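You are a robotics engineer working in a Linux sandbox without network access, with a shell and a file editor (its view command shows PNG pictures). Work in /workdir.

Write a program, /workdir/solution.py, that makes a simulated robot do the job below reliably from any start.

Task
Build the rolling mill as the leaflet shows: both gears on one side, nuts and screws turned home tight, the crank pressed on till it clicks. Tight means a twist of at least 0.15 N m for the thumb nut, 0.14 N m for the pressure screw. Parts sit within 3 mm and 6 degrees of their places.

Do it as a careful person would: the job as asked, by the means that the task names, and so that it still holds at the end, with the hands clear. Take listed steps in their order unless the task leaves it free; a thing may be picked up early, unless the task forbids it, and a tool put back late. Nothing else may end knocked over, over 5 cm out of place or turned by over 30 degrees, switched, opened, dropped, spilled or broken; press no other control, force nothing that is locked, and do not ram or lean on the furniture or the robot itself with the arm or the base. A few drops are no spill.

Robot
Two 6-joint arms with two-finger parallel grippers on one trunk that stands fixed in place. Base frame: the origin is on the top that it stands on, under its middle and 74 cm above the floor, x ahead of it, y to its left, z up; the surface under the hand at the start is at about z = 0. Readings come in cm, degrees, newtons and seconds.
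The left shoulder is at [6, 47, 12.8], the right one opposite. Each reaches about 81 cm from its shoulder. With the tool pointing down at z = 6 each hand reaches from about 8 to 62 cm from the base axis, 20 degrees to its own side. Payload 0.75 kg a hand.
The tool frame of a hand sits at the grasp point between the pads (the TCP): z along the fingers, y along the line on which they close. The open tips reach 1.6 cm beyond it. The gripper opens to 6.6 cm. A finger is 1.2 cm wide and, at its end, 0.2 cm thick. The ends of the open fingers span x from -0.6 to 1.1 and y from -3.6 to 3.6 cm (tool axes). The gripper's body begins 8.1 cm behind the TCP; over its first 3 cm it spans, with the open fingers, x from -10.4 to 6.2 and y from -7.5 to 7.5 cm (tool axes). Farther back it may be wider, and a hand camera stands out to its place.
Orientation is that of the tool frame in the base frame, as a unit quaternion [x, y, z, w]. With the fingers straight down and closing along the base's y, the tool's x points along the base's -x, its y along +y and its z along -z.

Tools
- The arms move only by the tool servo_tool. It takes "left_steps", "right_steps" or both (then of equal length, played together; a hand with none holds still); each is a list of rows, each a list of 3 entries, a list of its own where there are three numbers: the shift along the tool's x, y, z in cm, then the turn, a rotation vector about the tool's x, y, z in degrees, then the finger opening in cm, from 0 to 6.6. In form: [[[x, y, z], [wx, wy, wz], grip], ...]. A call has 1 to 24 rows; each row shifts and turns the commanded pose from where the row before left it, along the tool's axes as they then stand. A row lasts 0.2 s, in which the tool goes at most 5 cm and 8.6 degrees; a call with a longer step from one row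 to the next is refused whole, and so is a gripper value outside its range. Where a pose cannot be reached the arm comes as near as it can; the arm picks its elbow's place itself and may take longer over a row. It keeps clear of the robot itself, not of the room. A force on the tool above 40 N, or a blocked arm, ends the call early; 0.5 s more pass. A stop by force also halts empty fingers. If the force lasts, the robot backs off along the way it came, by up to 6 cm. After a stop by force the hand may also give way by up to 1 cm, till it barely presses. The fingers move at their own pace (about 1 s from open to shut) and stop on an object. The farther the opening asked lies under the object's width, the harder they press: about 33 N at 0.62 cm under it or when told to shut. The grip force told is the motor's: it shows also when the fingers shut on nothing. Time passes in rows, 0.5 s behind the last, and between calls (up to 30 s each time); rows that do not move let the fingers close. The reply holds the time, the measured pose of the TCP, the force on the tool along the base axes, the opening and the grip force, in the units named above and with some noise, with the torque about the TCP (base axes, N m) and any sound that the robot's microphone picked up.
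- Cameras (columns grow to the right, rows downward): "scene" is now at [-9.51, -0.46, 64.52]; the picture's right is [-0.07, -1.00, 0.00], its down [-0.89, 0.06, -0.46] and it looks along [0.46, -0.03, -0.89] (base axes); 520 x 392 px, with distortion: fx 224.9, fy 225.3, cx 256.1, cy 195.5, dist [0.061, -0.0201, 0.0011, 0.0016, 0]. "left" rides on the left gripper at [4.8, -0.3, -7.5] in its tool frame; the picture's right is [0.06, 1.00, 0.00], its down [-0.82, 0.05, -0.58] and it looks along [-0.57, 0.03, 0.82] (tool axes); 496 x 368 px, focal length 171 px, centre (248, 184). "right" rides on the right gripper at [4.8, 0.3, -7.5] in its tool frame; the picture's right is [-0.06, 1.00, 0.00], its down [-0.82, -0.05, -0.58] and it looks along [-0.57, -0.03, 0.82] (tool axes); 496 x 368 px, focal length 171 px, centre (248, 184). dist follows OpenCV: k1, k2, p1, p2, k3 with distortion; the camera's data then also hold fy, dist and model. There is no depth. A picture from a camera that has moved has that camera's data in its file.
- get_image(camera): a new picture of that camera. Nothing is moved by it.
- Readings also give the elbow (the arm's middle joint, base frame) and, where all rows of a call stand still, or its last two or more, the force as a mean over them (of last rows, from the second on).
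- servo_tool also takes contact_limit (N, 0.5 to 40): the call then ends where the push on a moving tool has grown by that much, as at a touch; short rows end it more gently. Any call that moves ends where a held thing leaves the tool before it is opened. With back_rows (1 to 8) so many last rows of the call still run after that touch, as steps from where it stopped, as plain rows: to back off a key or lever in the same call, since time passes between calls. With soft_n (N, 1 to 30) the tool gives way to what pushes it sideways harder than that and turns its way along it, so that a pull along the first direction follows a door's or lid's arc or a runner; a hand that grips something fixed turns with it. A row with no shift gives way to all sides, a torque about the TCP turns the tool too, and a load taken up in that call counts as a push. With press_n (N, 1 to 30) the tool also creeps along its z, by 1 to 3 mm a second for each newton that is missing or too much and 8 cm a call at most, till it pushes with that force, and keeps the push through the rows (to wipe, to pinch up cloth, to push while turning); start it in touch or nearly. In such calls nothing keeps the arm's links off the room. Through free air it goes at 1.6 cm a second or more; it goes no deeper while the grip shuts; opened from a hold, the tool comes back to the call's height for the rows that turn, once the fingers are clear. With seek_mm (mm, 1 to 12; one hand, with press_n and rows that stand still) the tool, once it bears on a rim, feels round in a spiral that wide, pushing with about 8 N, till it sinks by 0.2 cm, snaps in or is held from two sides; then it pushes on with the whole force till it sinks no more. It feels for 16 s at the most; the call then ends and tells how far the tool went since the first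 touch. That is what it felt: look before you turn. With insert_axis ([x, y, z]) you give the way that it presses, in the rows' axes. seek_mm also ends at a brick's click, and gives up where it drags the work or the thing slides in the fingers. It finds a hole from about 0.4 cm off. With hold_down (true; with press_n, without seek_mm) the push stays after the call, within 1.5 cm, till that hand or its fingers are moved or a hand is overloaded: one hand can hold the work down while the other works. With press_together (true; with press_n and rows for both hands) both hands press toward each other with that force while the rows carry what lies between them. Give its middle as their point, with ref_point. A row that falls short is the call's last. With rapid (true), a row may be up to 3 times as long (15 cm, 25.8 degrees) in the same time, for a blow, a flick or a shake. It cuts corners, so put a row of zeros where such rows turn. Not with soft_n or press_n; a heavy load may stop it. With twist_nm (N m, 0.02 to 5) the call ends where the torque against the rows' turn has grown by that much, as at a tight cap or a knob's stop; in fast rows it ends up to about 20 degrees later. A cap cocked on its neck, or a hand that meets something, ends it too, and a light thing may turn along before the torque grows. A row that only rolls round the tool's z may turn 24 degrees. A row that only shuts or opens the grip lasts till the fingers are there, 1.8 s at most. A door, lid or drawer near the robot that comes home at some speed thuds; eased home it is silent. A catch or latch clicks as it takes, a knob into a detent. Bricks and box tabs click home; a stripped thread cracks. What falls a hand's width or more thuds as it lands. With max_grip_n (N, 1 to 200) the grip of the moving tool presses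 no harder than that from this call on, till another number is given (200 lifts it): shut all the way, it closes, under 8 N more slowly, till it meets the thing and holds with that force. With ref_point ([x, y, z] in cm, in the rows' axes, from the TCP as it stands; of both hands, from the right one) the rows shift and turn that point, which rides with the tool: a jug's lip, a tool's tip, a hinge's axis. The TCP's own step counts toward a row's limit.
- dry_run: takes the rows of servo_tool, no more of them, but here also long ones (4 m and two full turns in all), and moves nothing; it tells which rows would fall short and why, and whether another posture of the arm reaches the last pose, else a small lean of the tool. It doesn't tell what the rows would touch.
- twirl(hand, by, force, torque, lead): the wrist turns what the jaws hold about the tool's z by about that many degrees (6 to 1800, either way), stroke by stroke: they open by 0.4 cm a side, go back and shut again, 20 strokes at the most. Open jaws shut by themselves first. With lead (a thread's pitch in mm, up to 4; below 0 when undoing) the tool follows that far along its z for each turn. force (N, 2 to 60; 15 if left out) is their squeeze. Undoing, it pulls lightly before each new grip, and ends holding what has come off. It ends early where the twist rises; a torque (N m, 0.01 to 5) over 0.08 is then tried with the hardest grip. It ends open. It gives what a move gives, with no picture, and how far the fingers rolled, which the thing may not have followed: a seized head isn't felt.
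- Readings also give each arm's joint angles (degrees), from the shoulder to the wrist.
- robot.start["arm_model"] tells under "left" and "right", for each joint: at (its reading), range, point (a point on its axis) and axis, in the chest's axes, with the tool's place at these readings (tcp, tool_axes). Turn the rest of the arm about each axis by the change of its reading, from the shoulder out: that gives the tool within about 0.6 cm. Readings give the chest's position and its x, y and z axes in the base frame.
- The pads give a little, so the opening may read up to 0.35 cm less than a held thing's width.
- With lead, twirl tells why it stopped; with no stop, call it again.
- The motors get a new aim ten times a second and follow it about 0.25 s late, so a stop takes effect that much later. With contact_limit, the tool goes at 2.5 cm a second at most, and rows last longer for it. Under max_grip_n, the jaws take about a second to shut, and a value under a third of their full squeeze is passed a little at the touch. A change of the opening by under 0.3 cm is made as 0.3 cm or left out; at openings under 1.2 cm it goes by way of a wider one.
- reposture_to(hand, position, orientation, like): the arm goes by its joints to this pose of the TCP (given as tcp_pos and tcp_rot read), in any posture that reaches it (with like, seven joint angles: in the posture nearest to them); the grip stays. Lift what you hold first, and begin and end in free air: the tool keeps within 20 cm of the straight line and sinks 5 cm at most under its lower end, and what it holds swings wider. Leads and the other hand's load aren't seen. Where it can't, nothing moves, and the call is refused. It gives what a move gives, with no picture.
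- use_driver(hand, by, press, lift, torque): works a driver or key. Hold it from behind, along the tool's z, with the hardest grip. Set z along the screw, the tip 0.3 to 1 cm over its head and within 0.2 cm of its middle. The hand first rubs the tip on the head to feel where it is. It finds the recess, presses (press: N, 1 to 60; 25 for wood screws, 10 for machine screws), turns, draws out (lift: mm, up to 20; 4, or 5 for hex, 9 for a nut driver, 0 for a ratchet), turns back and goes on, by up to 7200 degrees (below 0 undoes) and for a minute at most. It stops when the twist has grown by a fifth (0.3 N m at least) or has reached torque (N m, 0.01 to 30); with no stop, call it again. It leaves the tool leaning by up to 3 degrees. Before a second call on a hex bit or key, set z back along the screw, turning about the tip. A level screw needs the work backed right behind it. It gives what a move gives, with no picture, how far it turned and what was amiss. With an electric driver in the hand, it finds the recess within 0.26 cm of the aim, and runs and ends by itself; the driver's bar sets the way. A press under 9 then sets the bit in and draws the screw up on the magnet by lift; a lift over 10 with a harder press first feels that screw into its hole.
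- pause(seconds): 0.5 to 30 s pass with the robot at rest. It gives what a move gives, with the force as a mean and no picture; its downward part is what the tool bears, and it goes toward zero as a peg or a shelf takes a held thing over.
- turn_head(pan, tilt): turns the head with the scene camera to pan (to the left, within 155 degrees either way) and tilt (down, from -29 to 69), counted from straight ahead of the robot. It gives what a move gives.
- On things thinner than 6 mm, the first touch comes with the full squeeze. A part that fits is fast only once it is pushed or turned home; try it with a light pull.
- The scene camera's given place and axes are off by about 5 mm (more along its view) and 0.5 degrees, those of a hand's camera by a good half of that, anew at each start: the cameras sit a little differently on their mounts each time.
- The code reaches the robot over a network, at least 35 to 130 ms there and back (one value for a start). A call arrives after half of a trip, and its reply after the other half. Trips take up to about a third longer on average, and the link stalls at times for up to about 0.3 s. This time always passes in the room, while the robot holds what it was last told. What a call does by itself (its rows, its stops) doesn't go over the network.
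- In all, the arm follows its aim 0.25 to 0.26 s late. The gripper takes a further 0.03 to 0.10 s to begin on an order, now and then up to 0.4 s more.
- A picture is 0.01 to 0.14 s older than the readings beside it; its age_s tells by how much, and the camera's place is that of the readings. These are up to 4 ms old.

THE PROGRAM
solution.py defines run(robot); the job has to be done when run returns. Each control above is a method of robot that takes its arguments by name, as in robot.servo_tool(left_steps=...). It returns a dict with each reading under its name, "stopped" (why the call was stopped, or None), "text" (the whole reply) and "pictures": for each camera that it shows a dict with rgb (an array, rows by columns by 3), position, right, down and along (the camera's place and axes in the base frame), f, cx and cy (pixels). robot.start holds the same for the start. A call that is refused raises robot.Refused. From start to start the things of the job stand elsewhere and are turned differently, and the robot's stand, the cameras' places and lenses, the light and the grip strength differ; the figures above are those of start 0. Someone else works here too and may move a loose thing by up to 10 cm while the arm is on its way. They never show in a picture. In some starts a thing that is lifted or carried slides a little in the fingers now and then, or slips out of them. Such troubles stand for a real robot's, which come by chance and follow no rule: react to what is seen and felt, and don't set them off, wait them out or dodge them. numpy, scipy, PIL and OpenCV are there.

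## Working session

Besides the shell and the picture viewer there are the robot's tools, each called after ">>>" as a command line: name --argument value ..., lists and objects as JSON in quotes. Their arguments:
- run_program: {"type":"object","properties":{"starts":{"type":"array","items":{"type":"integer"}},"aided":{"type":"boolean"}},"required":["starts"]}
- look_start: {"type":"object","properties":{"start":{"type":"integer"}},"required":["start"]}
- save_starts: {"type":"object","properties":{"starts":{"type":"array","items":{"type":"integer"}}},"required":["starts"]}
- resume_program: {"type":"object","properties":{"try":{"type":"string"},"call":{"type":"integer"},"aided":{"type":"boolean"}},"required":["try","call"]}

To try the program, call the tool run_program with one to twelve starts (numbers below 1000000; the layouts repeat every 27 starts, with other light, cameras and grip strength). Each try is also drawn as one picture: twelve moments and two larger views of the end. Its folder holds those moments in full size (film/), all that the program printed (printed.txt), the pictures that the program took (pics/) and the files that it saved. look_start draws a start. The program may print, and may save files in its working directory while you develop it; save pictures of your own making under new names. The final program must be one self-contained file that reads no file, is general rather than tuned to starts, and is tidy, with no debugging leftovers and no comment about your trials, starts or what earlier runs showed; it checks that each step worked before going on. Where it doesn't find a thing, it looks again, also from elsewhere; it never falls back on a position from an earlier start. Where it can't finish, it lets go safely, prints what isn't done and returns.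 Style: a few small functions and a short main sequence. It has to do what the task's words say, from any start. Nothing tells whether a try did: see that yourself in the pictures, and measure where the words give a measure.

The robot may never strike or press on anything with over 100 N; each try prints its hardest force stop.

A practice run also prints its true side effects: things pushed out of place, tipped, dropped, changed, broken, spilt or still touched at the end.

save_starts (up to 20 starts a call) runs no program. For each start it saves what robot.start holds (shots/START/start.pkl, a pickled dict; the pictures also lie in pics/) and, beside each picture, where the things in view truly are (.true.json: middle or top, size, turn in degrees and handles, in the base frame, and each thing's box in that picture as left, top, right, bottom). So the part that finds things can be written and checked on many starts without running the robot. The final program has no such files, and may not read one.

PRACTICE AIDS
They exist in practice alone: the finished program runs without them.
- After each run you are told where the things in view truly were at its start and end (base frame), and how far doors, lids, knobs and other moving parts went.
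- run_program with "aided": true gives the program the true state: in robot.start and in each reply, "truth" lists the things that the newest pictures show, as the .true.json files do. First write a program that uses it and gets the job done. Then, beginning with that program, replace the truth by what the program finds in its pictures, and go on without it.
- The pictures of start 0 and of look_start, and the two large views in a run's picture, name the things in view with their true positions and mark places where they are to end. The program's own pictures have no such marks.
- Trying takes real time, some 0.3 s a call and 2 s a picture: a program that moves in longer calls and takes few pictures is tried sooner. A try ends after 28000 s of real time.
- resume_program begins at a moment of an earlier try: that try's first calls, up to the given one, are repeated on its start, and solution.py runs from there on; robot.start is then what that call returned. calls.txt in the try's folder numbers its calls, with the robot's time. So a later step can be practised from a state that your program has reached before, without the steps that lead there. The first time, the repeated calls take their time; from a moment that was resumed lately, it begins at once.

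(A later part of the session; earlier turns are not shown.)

```bash
cd /workdir; cat src/g_bench.py src/h_skills.py
```

```text
# ---------------------------------------------------------------- the bench

Step = namedtuple('Step', 'kind place out rest')  # in the frame's axes; a part is let go `rest` along its way out
STEPS = [
    Step('bearing', shift(0, -4.4, 7), 8.6 * Z, .5), Step('bearing', shift(0, 4.4, 7), 8.6 * Z, .5),
    Step('drive roller', shift(0, 0, 8.7), 3.3 * Z, .2),
    Step('bearing', shift(0, -4.4, 10.4), 5.2 * Z, .1), Step('bearing', shift(0, 4.4, 10.4), 5.2 * Z, .1),
    Step('top roller', shift(0, 0, 12.1), 3.3 * Z, .2),
    Step('block', shift(0, -4.4, 12.8), 1.8 * Z, .2), Step('block', shift(0, 4.4, 12.8), 1.8 * Z, .2),
    Step('bridge', shift(0, 0, 15.6), 2.2 * Z, 0),
    Step('nut', shift(2.6, -4.4, 17), .8 * Z, .5), Step('nut', shift(-2.6, 4.4, 17), .8 * Z, .5),
    Step('screw', shift(0, -4.4, 15), 2.4 * Z, .7), Step('screw', shift(0, 4.4, 15), 2.4 * Z, .7),
    Step('crank', shift(0, -6.2, 8.65) @ turn(x=90) @ turn(z=-90), -1.5 * Y, .1),
]
# Hand poses for looking: round a point (x, y, heading) and round the frame (x, y, z, heading, lean).
SURVEY_VIEWS = [(9, 6, 0), (9, -6, 0), (0, -6, 0), (0, 6, 0), (-9, 2, 0), (-10, -6, 0), (-7, -6, 90), (-5, 4, 70),
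                (0, 0, -170), (5, 5, -90), (5, -6, -90)]
FRAME_VIEWS = [(4.5, 22, 17, 100, 0), (0, 17, 13, 90, 10), (0, 14, 22, 60, 10), (0, 4.4, 22.5, 0, 0),
               (0, 4.4, 22, 90, 0), (0, 4.4, 22, 160, 0)]


class Bench:
    """The arms and what is known of the table: the big things, the loose parts and the steps that are done."""

    def __init__(self, robot):
        self.robot, self.loose, self.done, self.last_seen = robot, [], [], {}
        self.arms = [Arm(robot, side, self.last_seen) for side in ('left', 'right')]
        self.fixtures = {kind: Thing(kind, pose()) for kind in ('table', 'robot')}

    @property
    def frame(self):
        return self.fixtures['frame']

    def built(self):
        return [Thing(step.kind, self.frame.T @ step.place) for step in self.done]

    def things(self):
        return [*self.fixtures.values(), *self.built(), *self.loose]

    def room(self, arm=None, without=None):
        hands = [Thing('hand', other.tool, shape=hand(round(other.opening, 1))) for other in self.arms
                 if arm and other is not arm]
        return Room([thing for thing in self.things() if thing is not without] + hands)

    def arm_near(self, point):
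        return min(self.arms, key=lambda arm: norm(arm.shoulder - point))

    # Getting about.

    def travel(self, arm, goal):
        for _ in range(3):
            way = plan_way(arm, self.room(arm), goal, max(arm.opening, arm.grip), arm.load)
            if all(arm.go(T, step=2 if arm.load else 3) for T in way):
                return
        raise Trouble(f'something stops the {arm.side} arm')

    def park(self, arm):
        place = down(27, arm.sign * 32, 24, -arm.sign * 40)
        if norm(arm.tool[:3, 3] - place[:3, 3]) > 4:
            self.travel(arm, place)

    def take_turn(self, arm):
        """Gets the other arm out of this one's way."""
        for other in self.arms:
            if other is not arm and abs(other.tool[1, 3]) < 30:
                self.park(other)

    def views(self, arm, poses):
        """Pictures from those of the tool poses that the arm can get to."""
        self.take_turn(arm)
        for T in poses:
            if self.room(arm).arm_gap(arm, arm.joints_for(T), arm.grip) > 1:
                self.travel(arm, T)
                yield arm.look()

    # Looking.

    def overview(self):
        """Finds the big things with the scene camera, whose place the robot's own base plates tell."""
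        picture = Picture(self.robot.get_image(camera='scene')['pictures']['scene'])
        base = fit([picture], SHAPES['robot'], pose(), (.5, .5, .5, .008, .008, .008), (5, 4, 3, 2, 1.5, 1, 1),
                   pivot=pose())
        picture.T = inv(base.T) @ picture.T
        picture.read_colours(picture.wood_tone())
        for kind in FIXTURES:
            old = self.fixtures.get(kind)
            still = score([picture], old.shape, fit([picture], old.shape, old.T, STILL)) if old else 0
            if not old or still < old.score - .15:
                seen = find_fixture(kind, picture)
                if seen.score > max(still + .05, .15):
                    self.fixtures[kind] = seen
                elif not old:
                    self.robot.turn_head(pan=RNG.uniform(-15, 15), tilt=RNG.uniform(55, 68))
                    raise Trouble(f'the {kind} is not to be seen')

    def frame_views(self, arm):
        return [self.frame.T @ down(x, arm.sign * y, z, -arm.sign * heading, lean)
                for x, y, z, heading, lean in FRAME_VIEWS]

    def calibrate(self, arm):
        """Learns where the hand truly is from pictures of the frame."""
        arm.find_mount()
        frame = self.frame
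        for picture in self.views(arm, self.frame_views(arm)):
            seen = refind(frame, [picture], [3 / (1 + len(arm.sightings))] * 3)
            if seen.match > .45:
                arm.calibrate(picture.q, frame.T @ inv(seen.T) @ picture.T, frame.centre)
        if len(arm.sightings) < 3:
            raise Trouble(f'the {arm.side} hand does not find the frame')

    def parts(self, kind):
        return [thing for thing in self.loose if thing.kind == kind]

    def missing(self, kind):
        """How many parts of a kind are still needed and not found."""
        return [step.kind for step in STEPS[len(self.done):]].count(kind) - len(self.parts(kind))

    def survey(self, points):
        """Looks round these points, forgets the parts that are gone and finds those that are missing."""
        pictures = []
        for point in points:
            arm = self.arm_near(point)
            arm.grip = OPEN
            for x, y, heading in SURVEY_VIEWS:
                poses = [down(point[0] + x, point[1] - arm.sign * y, z, -arm.sign * heading) for z in (12, 17, 25)]
                pictures += islice(self.views(arm, poses), 1)
        self.loose = [thing for thing in self.loose if not is_gone(thing, pictures)]
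        for kind in LOOKS:
            if 'roller' in kind and self.missing('drive roller') and self.missing('top roller'):
                self.loose += name_rollers(find('top roller', 2, pictures, self.things()), pictures)
            elif self.missing(kind):
                self.loose += find(kind, self.missing(kind), pictures, self.things())

    def search(self, kind):
        """Gives the loose parts of a kind. Looks for lost ones, farther and farther from where one was last."""
        boards = [thing.centre for name, thing in self.fixtures.items() if 'board' in name]
        elsewhere = [np.array([x, y, 0]) for x in (31, 12) for y in (-26, -8, 8, 26)]
        last = self.last_seen.get(kind, self.fixtures['fittings board'].centre)
        if self.missing(kind):
            self.survey([last])
        if not self.parts(kind):
            pictures = [picture for arm in self.arms for picture in self.views(arm, self.frame_views(arm))]
            self.loose += find_astray(kind, self.frame.T @ STEPS[len(self.done)].place, pictures, self.things())
        for point in sorted(boards + elsewhere, key=lambda p: norm(p - last)):
            if not self.parts(kind):
                self.survey([point])
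        if not self.parts(kind):
            raise Trouble(f'no {kind} is to be seen')
        return self.parts(kind)

    def close_views(self, arm, thing):
        """Pictures of a part from up to three sides."""
        x, y, z = thing.centre + Z * (5.5 + thing.shape.radius)
        poses = [down(x, y, z + up, -arm.sign * heading, lean) @ shift(x=back)
                 for up, lean, back in ((-1, 0, 4), (0, 0, 0), (2, 25, 0), (2, -25, 4), (6, 25, 0), (12, 25, 0))
                 for heading in (0, 90, -90, 170, 45, -45, 135, -135)]
        arm.grip, self.last_seen[thing.kind] = OPEN, thing.centre
        return list(islice(self.views(arm, poses), 3))

    def examine(self, arm, thing):
        """Measures a loose part anew from close by. Gives the pictures."""
        pictures = self.close_views(arm, thing)
        seen = identify(thing.kind, pictures, move(thing.T, LOOKS[thing.kind].mark), thing.T)
        if seen.score < .25:
            self.loose.remove(thing)
            raise Trouble(f'the {thing.kind} is not where it was')
        thing.T, thing.score = seen.T, seen.score
        return pictures


# ---------------------------------------------------------------- handling parts

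# Where to aim beside a place, one after the other, while a part does not go in.
SEARCH = [(0, 0), (0, 0), (.11, 0), (-.11, 0), (0, .08), (0, -.08), (.22, 0), (-.22, 0), (.35, 0), (-.35, 0)]


def close_in(arm, tool):
    """Brings the open fingers to a pose and shuts them. Gives their opening."""
    for back, step in ((3, 1.5), (1.5, 1), (0, .7)):
        arm.go(tool @ shift(z=-back), step=step)
    arm.set_grip(0, max_grip_n=200)
    return arm.opening


def pick(bench, carry, thing, pictures):
    """Takes a loose part, after a last look at it from just before the fingers."""
    arm, grip, alike = carry.arm, carry.grip, inv(thing.T) @ carry.start.T
    if pictures[0].side != arm.side:
        pictures = bench.close_views(arm, thing)
        thing.T = fit(pictures, thing.shape, thing.T, (.4, .4, .3, 1e-4, 1e-4, .02), WIDE).T
    arm.grip = min(carry.start.opening, OPEN)
    bench.travel(arm, thing.T @ alike @ grip.G @ shift(z=-5))
    picture = arm.look()
    thing.T = fit([picture] * 3 + pictures, thing.shape, thing.T, (.2, .2, .1, 1e-4, 1e-4, .02), NARROW).T
    bench.loose.remove(thing)
    if contrast([picture], thing.shape, thing.T) < .1:
        raise Trouble(f'the {thing.kind} is not where it was')
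    tool = thing.T @ alike @ grip.G
    close_in(arm, tool)
    arm.load, arm.width = Thing(thing.kind, squared(inv(arm.tool) @ thing.T @ alike, grip)), grip.width
    if not arm.holds(grip.width):
        let_go(arm, carry.start.opening)
        raise Trouble(f'the fingers miss the {thing.kind}')
    arm.go(shift(z=1.5) @ tool, step=.6, learn=0)
    arm.go(shift(z=4) @ tool, step=1)
    measure_load(arm, arm.look())
    draw_inward(bench, arm)


def draw_inward(bench, arm):
    """A part from the table's rear is carried low toward its middle, not high along its edge."""
    room, tool = bench.room(arm), arm.tool
    for up, out in product((2, 4, 6), (0, 5, 10)) if tool[0, 3] < 14 else ():
        T = shift(20 - tool[0, 3], out * np.sign(tool[1, 3]), up) @ tool
        if room.arm_gap(arm, arm.joints_for(T), arm.opening, arm.load) > 1.3:
            return bench.travel(arm, T)


def squared(G, grip):
    """The pose G of a part in the hand, after the pads have centred and squared it."""
    d = untwist(pose(-PAD) @ G @ grip.G @ pose(PAD)) * [1, 0, 1, 0, 1, 0]
    return pose(PAD) @ twist(d) @ pose(-PAD) @ inv(grip.G)


def measure_load(arm, picture):
    """Finds how the part lies in the fingers and tells whether it shows so. It has slid only on clear evidence."""
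    load, pads = arm.load, picture.tool @ pose(PAD)
    T = picture.tool @ load.T
    sway = {'screw': .03, 'crank': .01}.get(load.kind, 1e-4)
    same = fit([picture], load.shape, T, (.1, .1, .05, sway, sway, sway), NARROW, pivot=pads)
    slides = [*RNG.normal(0, (.3, .4, 7), (24, 3)), *RNG.normal(0, (.3, .4, 30), (24 * (same.match < .4), 3))]
    slides = [pads @ shift(x, 0, z) @ turn(y=a) @ inv(pads) @ T for x, z, a in slides]
    slid = [fit([picture], load.shape, S, (.4, .1, .4, sway, .1, sway), WIDE, pivot=pads) for S in slides]
    best = max([same] + slid,
               key=lambda f: f.match + f.evidence + contrast([picture], load.shape, f.T) + .25 * (f is same))
    load.T = inv(picture.tool) @ best.T
    return best.match + best.evidence > .5


def let_go(arm, opening, back=5):
    tool = arm.tool
    arm.set_grip(opening)
    arm.load = None
    arm.go(tool @ shift(z=-2), step=.7, learn=0)
    arm.go(tool @ shift(z=-back), step=1.5)


def put_down(bench, arm, T):
    """Sets the held part on the table in the pose T."""
    bench.travel(arm, shift(z=3) @ T @ inv(arm.load.T))
    measure_load(arm, arm.look())
    thing, tool = Thing(arm.load.kind, T), T @ inv(arm.load.T)
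    arm.go(shift(z=1.2) @ tool, step=1)
    arm.go(shift(z=-.2) @ tool, step=.4, learn=0)
    bench.loose.append(thing)
    let_go(arm, arm.width + 1.4)
    return thing


def set_aside(bench, arm):
    """Lowers what the hand holds onto a free spot of the table, tilted as it is, but each time elsewhere."""
    room, load = bench.room(arm), arm.load
    turns = [turn(z=yaw) @ pose(R=(arm.tool @ load.T)[:3, :3]) for yaw in RNG.permutation([0, 45, -45, 90, -90])]
    for T in free_places(load.shape, turns, room, [29, RNG.uniform(5, 25) * arm.sign, 0]):
        tool = shift(z=.3) @ T @ inv(load.T)
        if Site(load.kind, T, 3 * Z, room).clearance(arm, tool, arm.opening + 1.4) > .1:
            bench.travel(arm, shift(z=4) @ tool)
            arm.go(tool, step=.6, learn=0, contact_limit=20)
            bench.loose.append(Thing(load.kind, T))
            return let_go(arm, arm.opening + 1.4)
    raise Trouble(f'there is no room for the {load.kind}')


def source_site(bench, part):
    return Site(part.kind, part.T, 3 * Z, bench.room(without=part), spares=(1.4, .7), least=-.15)


def clear_out(bench, part):
    """Takes a part that offers no proper grip in any way that the fingers fit round it, and lays it in the open."""
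    site, corners, ways = source_site(bench, part), move(part.T, part.shape.corners), []
    middle = np.r_[part.centre[:2], corners[:, 2].min() + 1.2]
    for arm, heading, lean in product(bench.arms, range(0, 360, 10), range(-60, 61, 10)):
        across = (corners - middle) @ down(0, 0, 0, heading)[:3, 1]
        tool = down(*middle, heading, lean) @ shift(y=(across.min() + across.max()) / 2) @ pose(-PAD)
        opening = min(np.ptp(across) + .8, OPEN)
        gap = min(site.clearance(arm, tool, opening), Room([part]).gap(hand(round(opening, 1)), tool), .35)
        ways.append((gap - (lean / 100) ** 2 - opening / 10, gap, arm, tool, opening))
    _, gap, arm, tool, opening = max(ways, key=lambda way: way[0])
    if gap < site.least:
        raise Trouble(f'no hand can get at the {part.kind}')
    bench.take_turn(arm)
    arm.grip = opening
    bench.travel(arm, tool @ shift(z=-5))
    bench.loose.remove(part)
    arm.width = close_in(arm, tool) + .1
    if arm.width < .5:
        raise Trouble(f'the fingers miss the {part.kind}')
    arm.load = Thing(part.kind, inv(tool) @ part.T)
    arm.go(shift(z=4) @ tool, step=.7, learn=0)
    draw_inward(bench, arm)
    set_aside(bench, arm)


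def goal_site(bench, step):
    """The site in the frame where a step's part is let go."""
    way = bench.frame.T[:3, :3] @ unit(step.out)
    needs = dict(spares=[0], back=2, alike=spins(Z, 5)) if step.kind == 'crank' else dict(spares=[.8])
    site = Site(step.kind, pose(way * step.rest) @ bench.frame.T @ step.place, way * (norm(step.out) - step.rest + 2),
                bench.room(), care=4 if step.kind == 'nut' else 2, **needs)
    site.costs[[not grip.fitting for grip in grips(step.kind)]] = np.inf
    return site


def fetch(bench, step):
    """Gets a part into a hand that can take it to its place, if need be by way of stopovers. Gives the last carry."""
    goal, parts = goal_site(bench, step), []
    for _ in range(6):
        parts = parts or bench.search(step.kind)
        carries = {part: plan_carry(bench.arms, source_site(bench, part), goal, 4) for part in parts}
        part = min(parts, key=lambda p: (carries[p].cost, norm(p.centre - goal.T[:3, 3]) - 20 * p.T[2, 2]))
        pictures = bench.examine(carries[part].arm or bench.arm_near(part.centre), part)
        source = source_site(bench, part)
        direct = plan_carry(bench.arms, source, goal, 60)
        stopover = plan_stopover(bench.arms, source, goal, direct.cost - 1.5) if direct.cost > 3 else Carry(0)
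        if stopover.arm:
            pick(bench, stopover, part, pictures)
            parts = [put_down(bench, stopover.arm, stopover.end.T)]
        elif direct.arm:
            pick(bench, direct, part, pictures)
            return direct
        else:
            clear_out(bench, part)
            parts = []
    raise Trouble(f'no hand can bring the {step.kind} to its place')


def sight(bench, arm, step, picture):
    """Measures how the part lies in the fingers. Gives the picture and where the frame stands as this hand sees it."""
    frame = Thing('bridged frame' if step.kind in ('nut', 'screw', 'crank') else 'frame', bench.frame.T)
    others = bench.built()
    if arm.load:
        if not measure_load(arm, picture):
            raise Trouble(f'the {step.kind} has slid in the fingers')
        others.append(Thing(arm.load.kind, picture.tool @ arm.load.T))
    top = frame.T @ shift(z=15)
    same = fit([picture], frame.shape, frame.T, (.15, .15, .05, .003, .003, .01), others=others, pivot=top)
    moved = refind(frame, [picture], (1, 1, 0), spread=LEVEL, others=others)
    if moved.match > max(same.match + .2, .55) and moved.evidence > same.evidence:
        bench.frame.T, same = moved.T, moved
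    if same.match < .4:
        raise Trouble('the frame is not where it was')
    return picture, same.T


class Guide:
    """Leads a held part along its way into the frame. Heights count from its place along that way."""

    def __init__(self, bench, step, carry):
        self.bench, self.step, self.arm, self.grip = bench, step, carry.arm, carry.grip
        self.out, self.entry, self.frame, self.aside = unit(step.out), norm(step.out), bench.frame.T, np.zeros(3)
        self.place = step.place @ inv(goal_site(bench, step).T) @ carry.end.T

    def tool(self, height, spin=0):
        return self.frame @ pose(self.out * height + self.aside) @ self.place @ turn(z=-spin) @ inv(self.arm.load.T)

    def height(self):
        return ((inv(self.frame) @ self.arm.tool @ self.arm.load.T)[:3, 3] - self.place[:3, 3]) @ self.out

    def aim(self, aside):
        """Measures the part and the frame anew, and brings the part just over its opening."""
        self.aside = aside
        self.arm.go(self.tool(self.entry + 1), step=1)
        _, self.frame = sight(self.bench, self.arm, self.step, self.arm.look())
        if np.degrees(norm(untwist(self.grip.G @ self.arm.load.T)[3:])) > 6:
            raise Trouble(f'the {self.step.kind} has turned in the fingers')
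        self.arm.aim_at(self.tool(self.entry + .25), -self.frame[:3, :3] @ self.out)

    def enters(self):
        """Tells whether a light push takes the part in. A nut gets a short turn, and a light pull tries its thread."""
        for depth in (.15, .8):
            self.arm.go(self.tool(self.entry - depth), step=.4, learn=0)
        if self.height() < self.entry - .35:
            return True
        spin = 20 if self.step.kind == 'nut' else 0
        if spin:
            self.arm.go(self.tool(self.entry - .8, spin), step=1, learn=0)
        self.arm.go(self.tool(self.entry + .9, spin), step=1, learn=0)
        return spin > 0 and (self.arm.push(Z) > 10 or self.height() < self.entry)

    def lower(self):
        for height in np.arange(self.step.rest - .1, self.entry - .8, 2)[::-1]:
            self.arm.go(self.tool(height), step=.7, learn=0, contact_limit=20)
            if self.height() > height + .8:
                self.arm.go(self.tool(self.entry + 1), step=1, learn=0)
                raise Trouble(f'the {self.step.kind} sticks')


def insert(bench, step, carry):
    """Brings the held part into its place, aiming anew where it lands on a rim. Gives the tool's pose at home."""
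    arm, guide, room = carry.arm, Guide(bench, step, carry), bench.room()
    above = [guide.tool(guide.entry + h) for h in range(2, 7)]
    bench.travel(arm, max(above, key=lambda T: min(1, room.arm_gap(arm, arm.joints_for(T), arm.width, arm.load))))
    surest = guide.place[:3, 0] if step.kind == 'crank' else (guide.place @ inv(arm.load.T))[:3, 1]
    for aside in SEARCH:
        guide.aim(axes((0, 0, 0), step.out, surest)[:3, :2] @ aside)
        if guide.enters():
            guide.lower()
            return guide.tool(0)
    raise Trouble(f'the {step.kind} does not go in')
```

```bash
cd /workdir; cat src/i_fasten.py src/y_main.py src/z_run.py src/d_arm.py
```

```text
# ---------------------------------------------------------------- checking and fastening

def seat(bench, step, sights):
    """How far out of its place a part stands in these sights, and how clearly it shows."""
    frame, shape, out = bench.frame, SHAPES[step.kind], unit(step.out)
    for picture, seen in sights:
        picture.T = frame.T @ inv(seen) @ picture.T
    pictures, along = [picture for picture, _ in sights], frame.T @ axes(step.place[:3, 3], out, X)
    guesses = [frame.T @ pose(out * h) @ step.place for h in np.arange(0, norm(step.out), .4)]
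    T, _ = best_pose(pictures, shape, guesses, np.zeros((1, 3)), len(guesses), spread=(.05, .05, .3, 1e-4, 1e-4, 1e-4),
                     others=[frame] + bench.built()[:-1], pivot=along)
    return (inv(along) @ T)[2, 3], contrast(pictures, shape, T)


def inspect(bench, step):
    """Looks at a place from the side and from above. Tells whether the part is in it."""
    arm = bench.arm_near((bench.frame.T @ step.place)[:3, 3])
    arm.grip = OPEN
    sights = [sight(bench, arm, step, picture) for picture in bench.views(arm, bench.frame_views(arm)[1:4])]
    if not sights:
        raise Trouble(f'the {arm.side} hand cannot get a look at the {step.kind}')
    height, clearness = seat(bench, step, sights)
    return clearness > .2 and height < step.rest + .35


KNOBS = {'nut': (2.2, 2.35), 'screw': (3., 6.5)}  # the knob's width and the tool's height over the part's place
TIGHT = .25  # N m: the twist that is asked for, plus the wrist's own friction, which shows in the reading


def regrip(bench, arm, step, roll, offset=(0, 0, 0)):
    """Opens, rolls the wrist back and shuts on the knob. Gives the part's height."""
    width, up = KNOBS[step.kind]
    arm.set_grip(width + 1.6)
    arm.roll(roll - np.degrees(arm.goal[5]))
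    picture, frame = sight(bench, arm, step, arm.look())
    tool = axes(move(frame @ step.place, up * Z), -Z, arm.tool[:3, 1]) @ pose(offset)
    if norm(arm.offset(tool) * [1, 1, .6]) > .15:
        arm.aim_at(tool, -Z, .07)
    arm.set_grip(0, max_grip_n=200)
    if not arm.holds(width):
        raise Trouble(f'the {step.kind} is not between the fingers')
    return seat(bench, step, [(picture, frame)])[0]


def snug(bench, arm, step):
    """A short stroke with the knob deep in the pads. Gives the highest twist."""
    across = bench.frame.T @ down(*step.place[:3, 3], heading=12)
    regrip(bench, arm, step, np.degrees(arm.joints_for(across)[5]), (-PAD[0], 0, .35))
    slack, highest = arm.twist(), 0
    for _ in range(14):
        if highest < TIGHT + .1:
            arm.roll(2.5)
            highest = max(highest, arm.twist() - slack)
    return highest


def screw_home(bench, step):
    """Turns a nut or screw down, stroke by stroke, and pulls it tight."""
    (width, up), place = KNOBS[step.kind], (bench.frame.T @ step.place)[:3, 3]
    arm = bench.arm_near(place)
    arm.grip = width + 1.6
    bench.take_turn(arm)
    bench.travel(arm, down(*place + (up + 3) * Z, -arm.sign * 60))
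    for _ in range(12):
        height = regrip(bench, arm, step, -165)
        if not arm.roll(330, 14, twist_nm=.15) and height < .35:
            break
    else:
        raise Trouble(f'the {step.kind} does not come home')
    twists = [snug(bench, arm, step)]
    while len(twists) < 3 and max(twists) < TIGHT + .05:
        twists.append(snug(bench, arm, step))
    let_go(arm, width + 1.6)
    if max(twists) < TIGHT:
        raise Trouble(f'the {step.kind} is not tight')


def set_fingertips(bench, arm, point, way):
    """Brings the shut fingertips up to a point, leaning so as to push along `way`. Gives that pose."""
    poses = [axes(point - .45 * way, slope * way - Z, side * np.cross(way, Z)) @ pose(-TIP)
             for slope in (.7, 1, .5) for side in (1, -1)]
    room = bench.room(arm)
    tool = max(poses, key=lambda T: min(1.5, room.arm_gap(arm, arm.joints_for(pose(-2 * way) @ T), 0)))
    arm.grip = 0
    bench.travel(arm, pose(-3 * way) @ tool)
    arm.go(pose(-1.5 * way) @ tool, step=.7)
    arm.go(pose(-.6 * way) @ tool, step=.4)
    return tool


def press_home(bench, holder, home):
    """One hand presses the crank on while the other backs the shaft's far end. Tells whether it clicks."""
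    backer, way = next(arm for arm in bench.arms if arm is not holder), bench.frame.T[:3, 1]
    ways = {backer: -way, holder: way}
    tools = {backer: set_fingertips(bench, backer, move(bench.frame.T, (0, 7.3, 8.65)), -way), holder: home}
    leads = {backer: .6 * way, holder: 0 * way}  # how far each hand's command lies beyond its pose
    shaft, rocking = bench.frame.T @ shift(z=8.65), cycle([3, 6, 9, 6, 3, 0])
    for _ in range(80):
        arm = backer if backer.offset(tools[backer]) @ way > 0 else holder
        push = arm.push(ways[arm])
        if arm is holder and push > 24:
            tools[holder] = shaft @ turn(y=next(rocking)) @ inv(shaft) @ home
        astray = np.cross(way, np.cross(arm.offset(tools[arm]), way))
        leads[arm] += .15 * (push < 34) * ways[arm] - np.clip(.5 * astray, -.15, .15)
        stopped = not arm.go(pose(leads[arm]) @ tools[arm], learn=0)
        for each in bench.arms:
            each.note(arm.reply)
        if holder.clicked or stopped:
            break
    for share, back in ((.5, 0), (0, .4)):
        for arm in (holder, backer):
            arm.go(pose(share * leads[arm] - back * ways[arm]) @ tools[arm], step=.7, learn=0)
    for arm in [backer] if holder.clicked else bench.arms:
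        arm.go(pose(-3 * ways[arm]) @ tools[arm], step=.7, learn=0)
    return holder.clicked


# ---------------------------------------------------------------- the job

def clear_hands(bench):
    """Lays down whatever the hands hold and takes them out of the way."""
    for arm in bench.arms:
        if arm.load:
            set_aside(bench, arm)
        elif arm.grip < arm.opening - .3:
            let_go(arm, arm.opening + 1.2)
    for arm in sorted(bench.arms, key=lambda arm: -arm.tool[2, 3]):
        bench.park(arm)


def prepare(bench, again):
    """Finds the big things, learns where the hands truly are and finds the parts."""
    clear_hands(bench)
    bench.overview()
    for arm in bench.arms:
        bench.calibrate(arm)
    bench.survey([thing.centre for kind, thing in bench.fixtures.items() if 'board' in kind])


def assemble(bench, again, number):
    """Puts a step's part in its place, unless it already sits there, and checks it."""
    step, before, after = STEPS[number], STEPS[:number], STEPS[:number + 1]
    bench.done = after
    if not (again and inspect(bench, step)):
        bench.done = before
        carry = fetch(bench, step)
        insert(bench, step, carry)
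        let_go(carry.arm, carry.arm.width + .8)
        bench.done = after
        if not inspect(bench, step):
            raise Trouble(f'the {step.kind} is not in its place')
    if step.kind in KNOBS:
        screw_home(bench, step)


def fit_crank(bench, again, number):
    """A loose crank slides off its shaft, so it stays in the hand till it has clicked."""
    if len(bench.done) == number:
        carry = fetch(bench, STEPS[number])
        carry.arm.clicked = False
        if not press_home(bench, carry.arm, insert(bench, STEPS[number], carry)):
            raise Trouble('the crank does not click')
        bench.done = STEPS[:number + 1]
        let_go(carry.arm, carry.arm.width + .8, back=2)


def persist(bench, action, *details):
    """Tries something several times. In between, the hands are cleared and the table is looked over anew."""
    for attempt in range(8):
        try:
            if attempt:
                clear_hands(bench)
                bench.overview()
            return action(bench, attempt > 0, *details)
        except (Trouble, bench.robot.Refused) as trouble:
            print('Hitch:', trouble)
    raise Trouble('too many hitches')


def withdraw(bench):
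    """Leaves the hands empty and clear of the work."""
    for _ in range(4):
        try:
            return clear_hands(bench)
        except (Trouble, bench.robot.Refused) as trouble:
            print('Hitch:', trouble)
    print('Not done: the hands are not parked')


def run(robot):
    bench, to_do = Bench(robot), [step.kind for step in STEPS]
    try:
        persist(bench, prepare)
        for number, step in enumerate(STEPS):
            persist(bench, fit_crank if step.kind == 'crank' else assemble, number)
            to_do.pop(0)
        print('The mill is built.')
    except Trouble:
        print('Not done:', ', '.join(to_do))
    finally:
        withdraw(bench)


# ---------------------------------------------------------------- the arms

UPPER_ARM, FOREARM, HAND, ELBOW_OFFSET = 30.594, 30., 19.97, np.arctan(.2)
LOWEST, HIGHEST = np.radians([[-170, -101, 24, -160, 9, -170], [170, 68, 176, 160, 124, 170]])
SLACK = np.radians([2, 2, 9, 8, 3, 5])  # how far plans keep from the joints' limits
DEAD_BAND = np.radians([.15, .62, .36, .15, .18, .2])  # how far friction lets each joint trail its command
MOST_DROOP = np.radians([0, 1.5, 1.5, 0, .7, 0])
CALIBRATION_SPREAD = np.r_[np.radians([1.2, .5, .5, 3, 2, 2.5]),  # the joints' zeros
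                           .8, .6, .1, np.radians([.2, .2]),  # the base's place; the sag of shoulder and elbow
                           .04, .04, .04, np.radians([.15, .15, .15])]  # the camera on its mount
OPEN = 6.6
PAD, TIP, CAMERA = np.array([[.37, 0, .93], [.37, 0, 1.63], [4.8, 0, -7.5]])  # in the tool's axes


def about(axis, radians):
    return cv2.Rodrigues(axis * radians)[0]


def down(x, y, z, heading=0, lean=0):
    """A tool pose with the fingers down, leaning by `lean` toward `heading`, where its camera looks."""
    return shift(x, y, z) @ turn(z=heading) @ turn(y=180 - lean)


class Arm:
    """One arm. It learns where its tool truly is, and leads each joint through its friction."""

    def __init__(self, robot, side, last_seen):
        self.robot, self.side, self.sign, self.last_seen = robot, side, 1 if side == 'left' else -1, last_seen
        self.shoulder = np.add(robot.start['chest position'], robot.start['arm_model'][side]['point'][1])
        self.errors, self.sightings, self.clicked = np.zeros(len(CALIBRATION_SPREAD)), [], False
        self.note(robot.start)
        self.aim, self.goal, self.droop, self.way = self.q, self.q, np.zeros(6), np.zeros(6)
        self.grip, self.load, self.width, self.wood = OPEN, None, 0, None
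        self.told_mount = self.mount = inv(self.forward(self.q)) @ Picture(robot.start['pictures'][side]).T

    # Kinematics as read from the motors.

    def forward(self, q):
        waist, forearm = about(Z, q[0]), about(Y, q[1] + q[2])
        wrist = self.elbow(q) + waist @ forearm[:, 2] * FOREARM
        R = waist @ forearm @ about(Z, q[3]) @ about(Y, q[4]) @ about(Z, q[5])
        return pose(wrist + HAND * R[:, 2], R)

    def elbow(self, q):
        return self.shoulder + about(Z, q[0]) @ about(Y, q[1] + ELBOW_OFFSET)[:, 2] * UPPER_ARM

    def backward(self, T, near):
        """The joint angles for a tool pose, with the wrist turned like `near`."""
        x, y, z = wrist = T[:3, 3] - HAND * T[:3, 2] - self.shoulder
        bend = np.arccos(np.clip((wrist @ wrist - UPPER_ARM ** 2 - FOREARM ** 2) / (2 * UPPER_ARM * FOREARM), -1, 1))
        lift = np.arctan2(np.hypot(x, y), z) - np.arctan2(FOREARM * np.sin(bend), UPPER_ARM + FOREARM * np.cos(bend))
        R = (about(Z, np.arctan2(y, x)) @ about(Y, lift + bend)).T @ T[:3, :3]
        sign = 1 if R[0, 2] * np.cos(near[3]) + R[1, 2] * np.sin(near[3]) >= 0 else -1
        roll, pitch = np.arctan2(sign * R[1, 2], sign * R[0, 2]), sign * np.arccos(np.clip(R[2, 2], -1, 1))
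        rest = (about(Z, roll) @ about(Y, pitch)).T @ R
        return np.array([np.arctan2(y, x), lift - ELBOW_OFFSET, bend + ELBOW_OFFSET, roll, pitch,
                         np.arctan2(rest[1, 0], rest[0, 0])])

    # True kinematics: the joints' zero errors, their sag and a shift of the base are added.

    def joint_errors(self, q, errors):
        upper, fore = np.sin(q[1] + ELBOW_OFFSET), np.sin(q[1] + q[2])
        return errors[:6] + np.r_[0, errors[9] * (fore + upper - 1.3), errors[10] * (fore - .8), 0, 0, 0]

    def tool_at(self, q, errors):
        return pose(errors[6:9]) @ self.forward(q + self.joint_errors(q, errors))

    def camera_at(self, q, errors):
        return self.tool_at(q, errors) @ self.mount @ twist(errors[11:])

    def joints_for(self, T, near=np.zeros(6)):
        q = self.backward(pose(-self.errors[6:9]) @ T, near)
        return q - self.joint_errors(q - self.errors[:6], self.errors)

    def within_reach(self, q, slack=0):
        """Inside the joints' ranges or no farther out than now, with the left elbow kept in from the wall."""
        inside = (np.minimum(LOWEST, self.goal - .01) + slack < q) & (q < np.maximum(HIGHEST, self.goal + .01) - slack)
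        wall = max(abs(self.shoulder[1]) + 8, self.elbow(self.goal)[1] + .2) - 25 * np.min(slack).clip(max=0)
        return inside.all() and self.elbow(q)[1] < wall

    def gap_to_base(self, q, points):
        """How far points of the hand are from the space round the arm's base that the robot keeps it out of."""
        x, y, z = (move(self.forward(q), points) - self.shoulder * (1 - Z)).T
        return np.max([np.hypot(x, y) - 11.2, .25 * x - .97 * self.sign * y - 10.05, z - 9], 0).min()

    @property
    def tool(self):
        return self.tool_at(self.q, self.errors)

    def calibrate(self, q, camera, at):
        """Learns the errors from one more true camera pose, which was measured on a thing at `at`."""
        self.sightings.append((q, inv(camera) @ pose(at), pose(-np.array(at))))

        def misfit(errors):
            gaps = [untwist(A @ self.camera_at(joints, errors) @ B) for joints, B, A in self.sightings]
            return np.r_[np.ravel(gaps / np.repeat([.05, .004], 3)), errors / CALIBRATION_SPREAD]
        self.errors = least_squares(misfit, self.errors, x_scale=CALIBRATION_SPREAD, loss='soft_l1', f_scale=2,
                                    max_nfev=6).x

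    # Readings and pictures.

    def note(self, reply):
        self.reply, self.opening = reply, reply[self.side + '_opening']
        self.clicked |= any(sound in reply['text'].partition('heard:')[2] for sound in ('snap', 'click'))
        T = pose(reply[self.side + '_tcp_pos'], Rotation.from_quat(reply[self.side + '_tcp_rot']).as_matrix())
        self.q = self.backward(T, np.radians(reply[self.side + '_joint angles'][1:]) * -self.sign)
        return reply

    def look(self):
        picture = Picture(self.robot.get_image(camera=self.side)['pictures'][self.side])
        picture.side, picture.q = self.side, self.backward(picture.T @ inv(self.told_mount), self.q)
        picture.T, picture.tool = self.camera_at(picture.q, self.errors), self.tool_at(picture.q, self.errors)
        covered = picture.silhouette(fingers(self.opening), picture.T @ inv(self.mount))
        covered[310:] = 1
        picture.free = cv2.erode(1 - covered, np.ones((5, 5), np.uint8), borderValue=0)
        self.wood = picture.wood_tone() if self.wood is None else self.wood
        picture.read_colours(self.wood)
        return picture

    def find_mount(self):
        """Measures where the camera truly sits on the hand, from the open fingers' edges."""
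        picture = self.look()
        picture.T, picture.free, picture.shares = self.mount, np.ones_like(picture.free), None
        seen = fit([picture], fingertips(self.opening), pose(), (.3, .3, .3, .004, .004, .004),
                   (10, 8, 8, 6, 6, 4, 3, 2, 1.5, 1, 1), pivot=pose())
        self.mount = inv(seen.T) @ self.mount

    # Motion.

    def line(self, start, T, step):
        """Joint angles along the straight way from the joint angles `start` to the tool pose T."""
        end, begin = self.joints_for(T, start), self.tool_at(start, self.errors)[:3, 3]
        count = int(max(norm(T[:3, 3] - begin) / step, np.degrees(np.abs(end - start)).max() / min(6, 4 * step))) + 1
        path = []
        for t in np.arange(1, count + 1) / count:
            q = start + t * (end - start)
            path.append(self.joints_for(pose(begin + t * (T[:3, 3] - begin), self.tool_at(q, self.errors)[:3, :3]), q))
        return path

    def path(self, start, poses, step):
        path = [start]
        for T in poses:
            path += self.line(path[-1], T, step)
        return path[1:]

    def rows_to(self, aim):
        """The servo rows that take the commanded pose to these joint angles."""
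        start, end = self.forward(self.aim), self.forward(aim)
        d = untwist(inv(start) @ end)
        count = int(max(norm(d[:3]) / 4.9, np.degrees(norm(d[3:])) / 8.5)) + 1
        self.aim = aim
        return [[(about(d[3:], -k / count) @ d[:3] / count).tolist(), np.degrees(d[3:] / count).tolist(), self.grip]
                for k in range(count)]

    def follow(self, path, learn=1, **options):
        """Moves through joint angles and learns from the miss: a small one is droop, the rest lies in the command."""
        rows, rest = [], self.droop - np.clip(self.droop, -MOST_DROOP, MOST_DROOP)
        self.aim, self.droop = self.aim + rest, self.droop - rest
        for q in path:
            self.way = np.clip(self.way + np.degrees(q - self.goal) / .15, -1, 1)
            rows += self.rows_to(q - self.droop + DEAD_BAND * self.way)
            self.goal = q
        arrived = self.play(rows, **options)
        if learn and arrived:
            self.droop, self.goal = self.droop + learn * np.clip(self.q - self.goal, -.04, .04), self.q
        self.check_load()
        return arrived

    def play(self, rows, **options):
        """Tells whether all rows ran in full. If not, the robot has set the commanded pose to where the arm got."""
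        for k in range(0, len(rows), 24):
            reply = self.note(self.robot.servo_tool(**{self.side + '_steps': rows[k:k + 24]}, **options))
            if reply['stopped'] or 'out of reach' in reply['text']:
                self.aim, self.goal, self.way = self.q - self.droop * (not reply['stopped']), self.q, np.zeros(6)
                return False
        return True

    def go(self, *poses, step=3., **options):
        """Moves straight through these true tool poses. Tells whether it got there."""
        path = self.path(self.goal, poses, step)
        if not all(self.within_reach(q, -.02) for q in path):
            raise Trouble(f'the {self.side} arm cannot reach there')
        return self.follow(path, **options)

    def set_grip(self, opening, **options):
        self.grip = float(np.clip(opening, 0, OPEN))
        self.play([[[0, 0, 0], [0, 0, 0], self.grip]], **options)

    def roll(self, degrees, rate=24, **options):
        """Turns the last joint alone. Tells whether it got there."""
        count = int(abs(degrees) / rate) + 1
        self.aim, self.goal = (q + [0, 0, 0, 0, 0, np.radians(degrees)] for q in (self.aim, self.goal))
        return self.play([[[0, 0, 0], [0, 0, degrees / count], self.grip]] * count, **options)

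    def push(self, way):
        """The force with which the tool presses along a direction."""
        return -way @ self.reply[self.side + '_force']

    def twist(self):
        """The torque against a turn to the right about the fingers."""
        return -self.tool[:3, 2] @ self.reply[self.side + '_moment']

    def offset(self, T):
        """How far the load, or else the pads, are from where the tool pose T would have them."""
        return ((self.tool - T) @ np.r_[self.load.T[:3, 3] if self.load else PAD, 1])[:3]

    def aim_at(self, T, way, tolerance=.035):
        """Comes up to a pose along `way`, again and again till the joints' friction leaves the tool on that line."""
        side = unit(np.cross(way, T[:3, 3] - self.shoulder))
        run_up = pose(.5 * side - 1.6 * way) @ T, pose(-.6 * way) @ T
        for k in range(12):
            if not self.go(*run_up, T, step=.7, learn=max(.35, 1 / (k + 1))):
                raise Trouble(f'something stops the {self.side} arm')
            if norm(np.cross(self.offset(T), way)) < tolerance + .004 * k and abs(self.offset(T) @ way) < .15:
                return

    def holds(self, width):
        return abs(self.opening + .1 - width) < .35

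    def check_load(self):
        """Notes where the load is. The opening tells if it has shifted or fallen out."""
        load = self.load
        if load:
            self.last_seen[load.kind] = self.tool[:3, 3]
        if load and not self.holds(self.width):
            self.load, self.width = load if self.opening > .3 else None, self.opening + .1
            raise Trouble(f'the {load.kind} has slipped')
```

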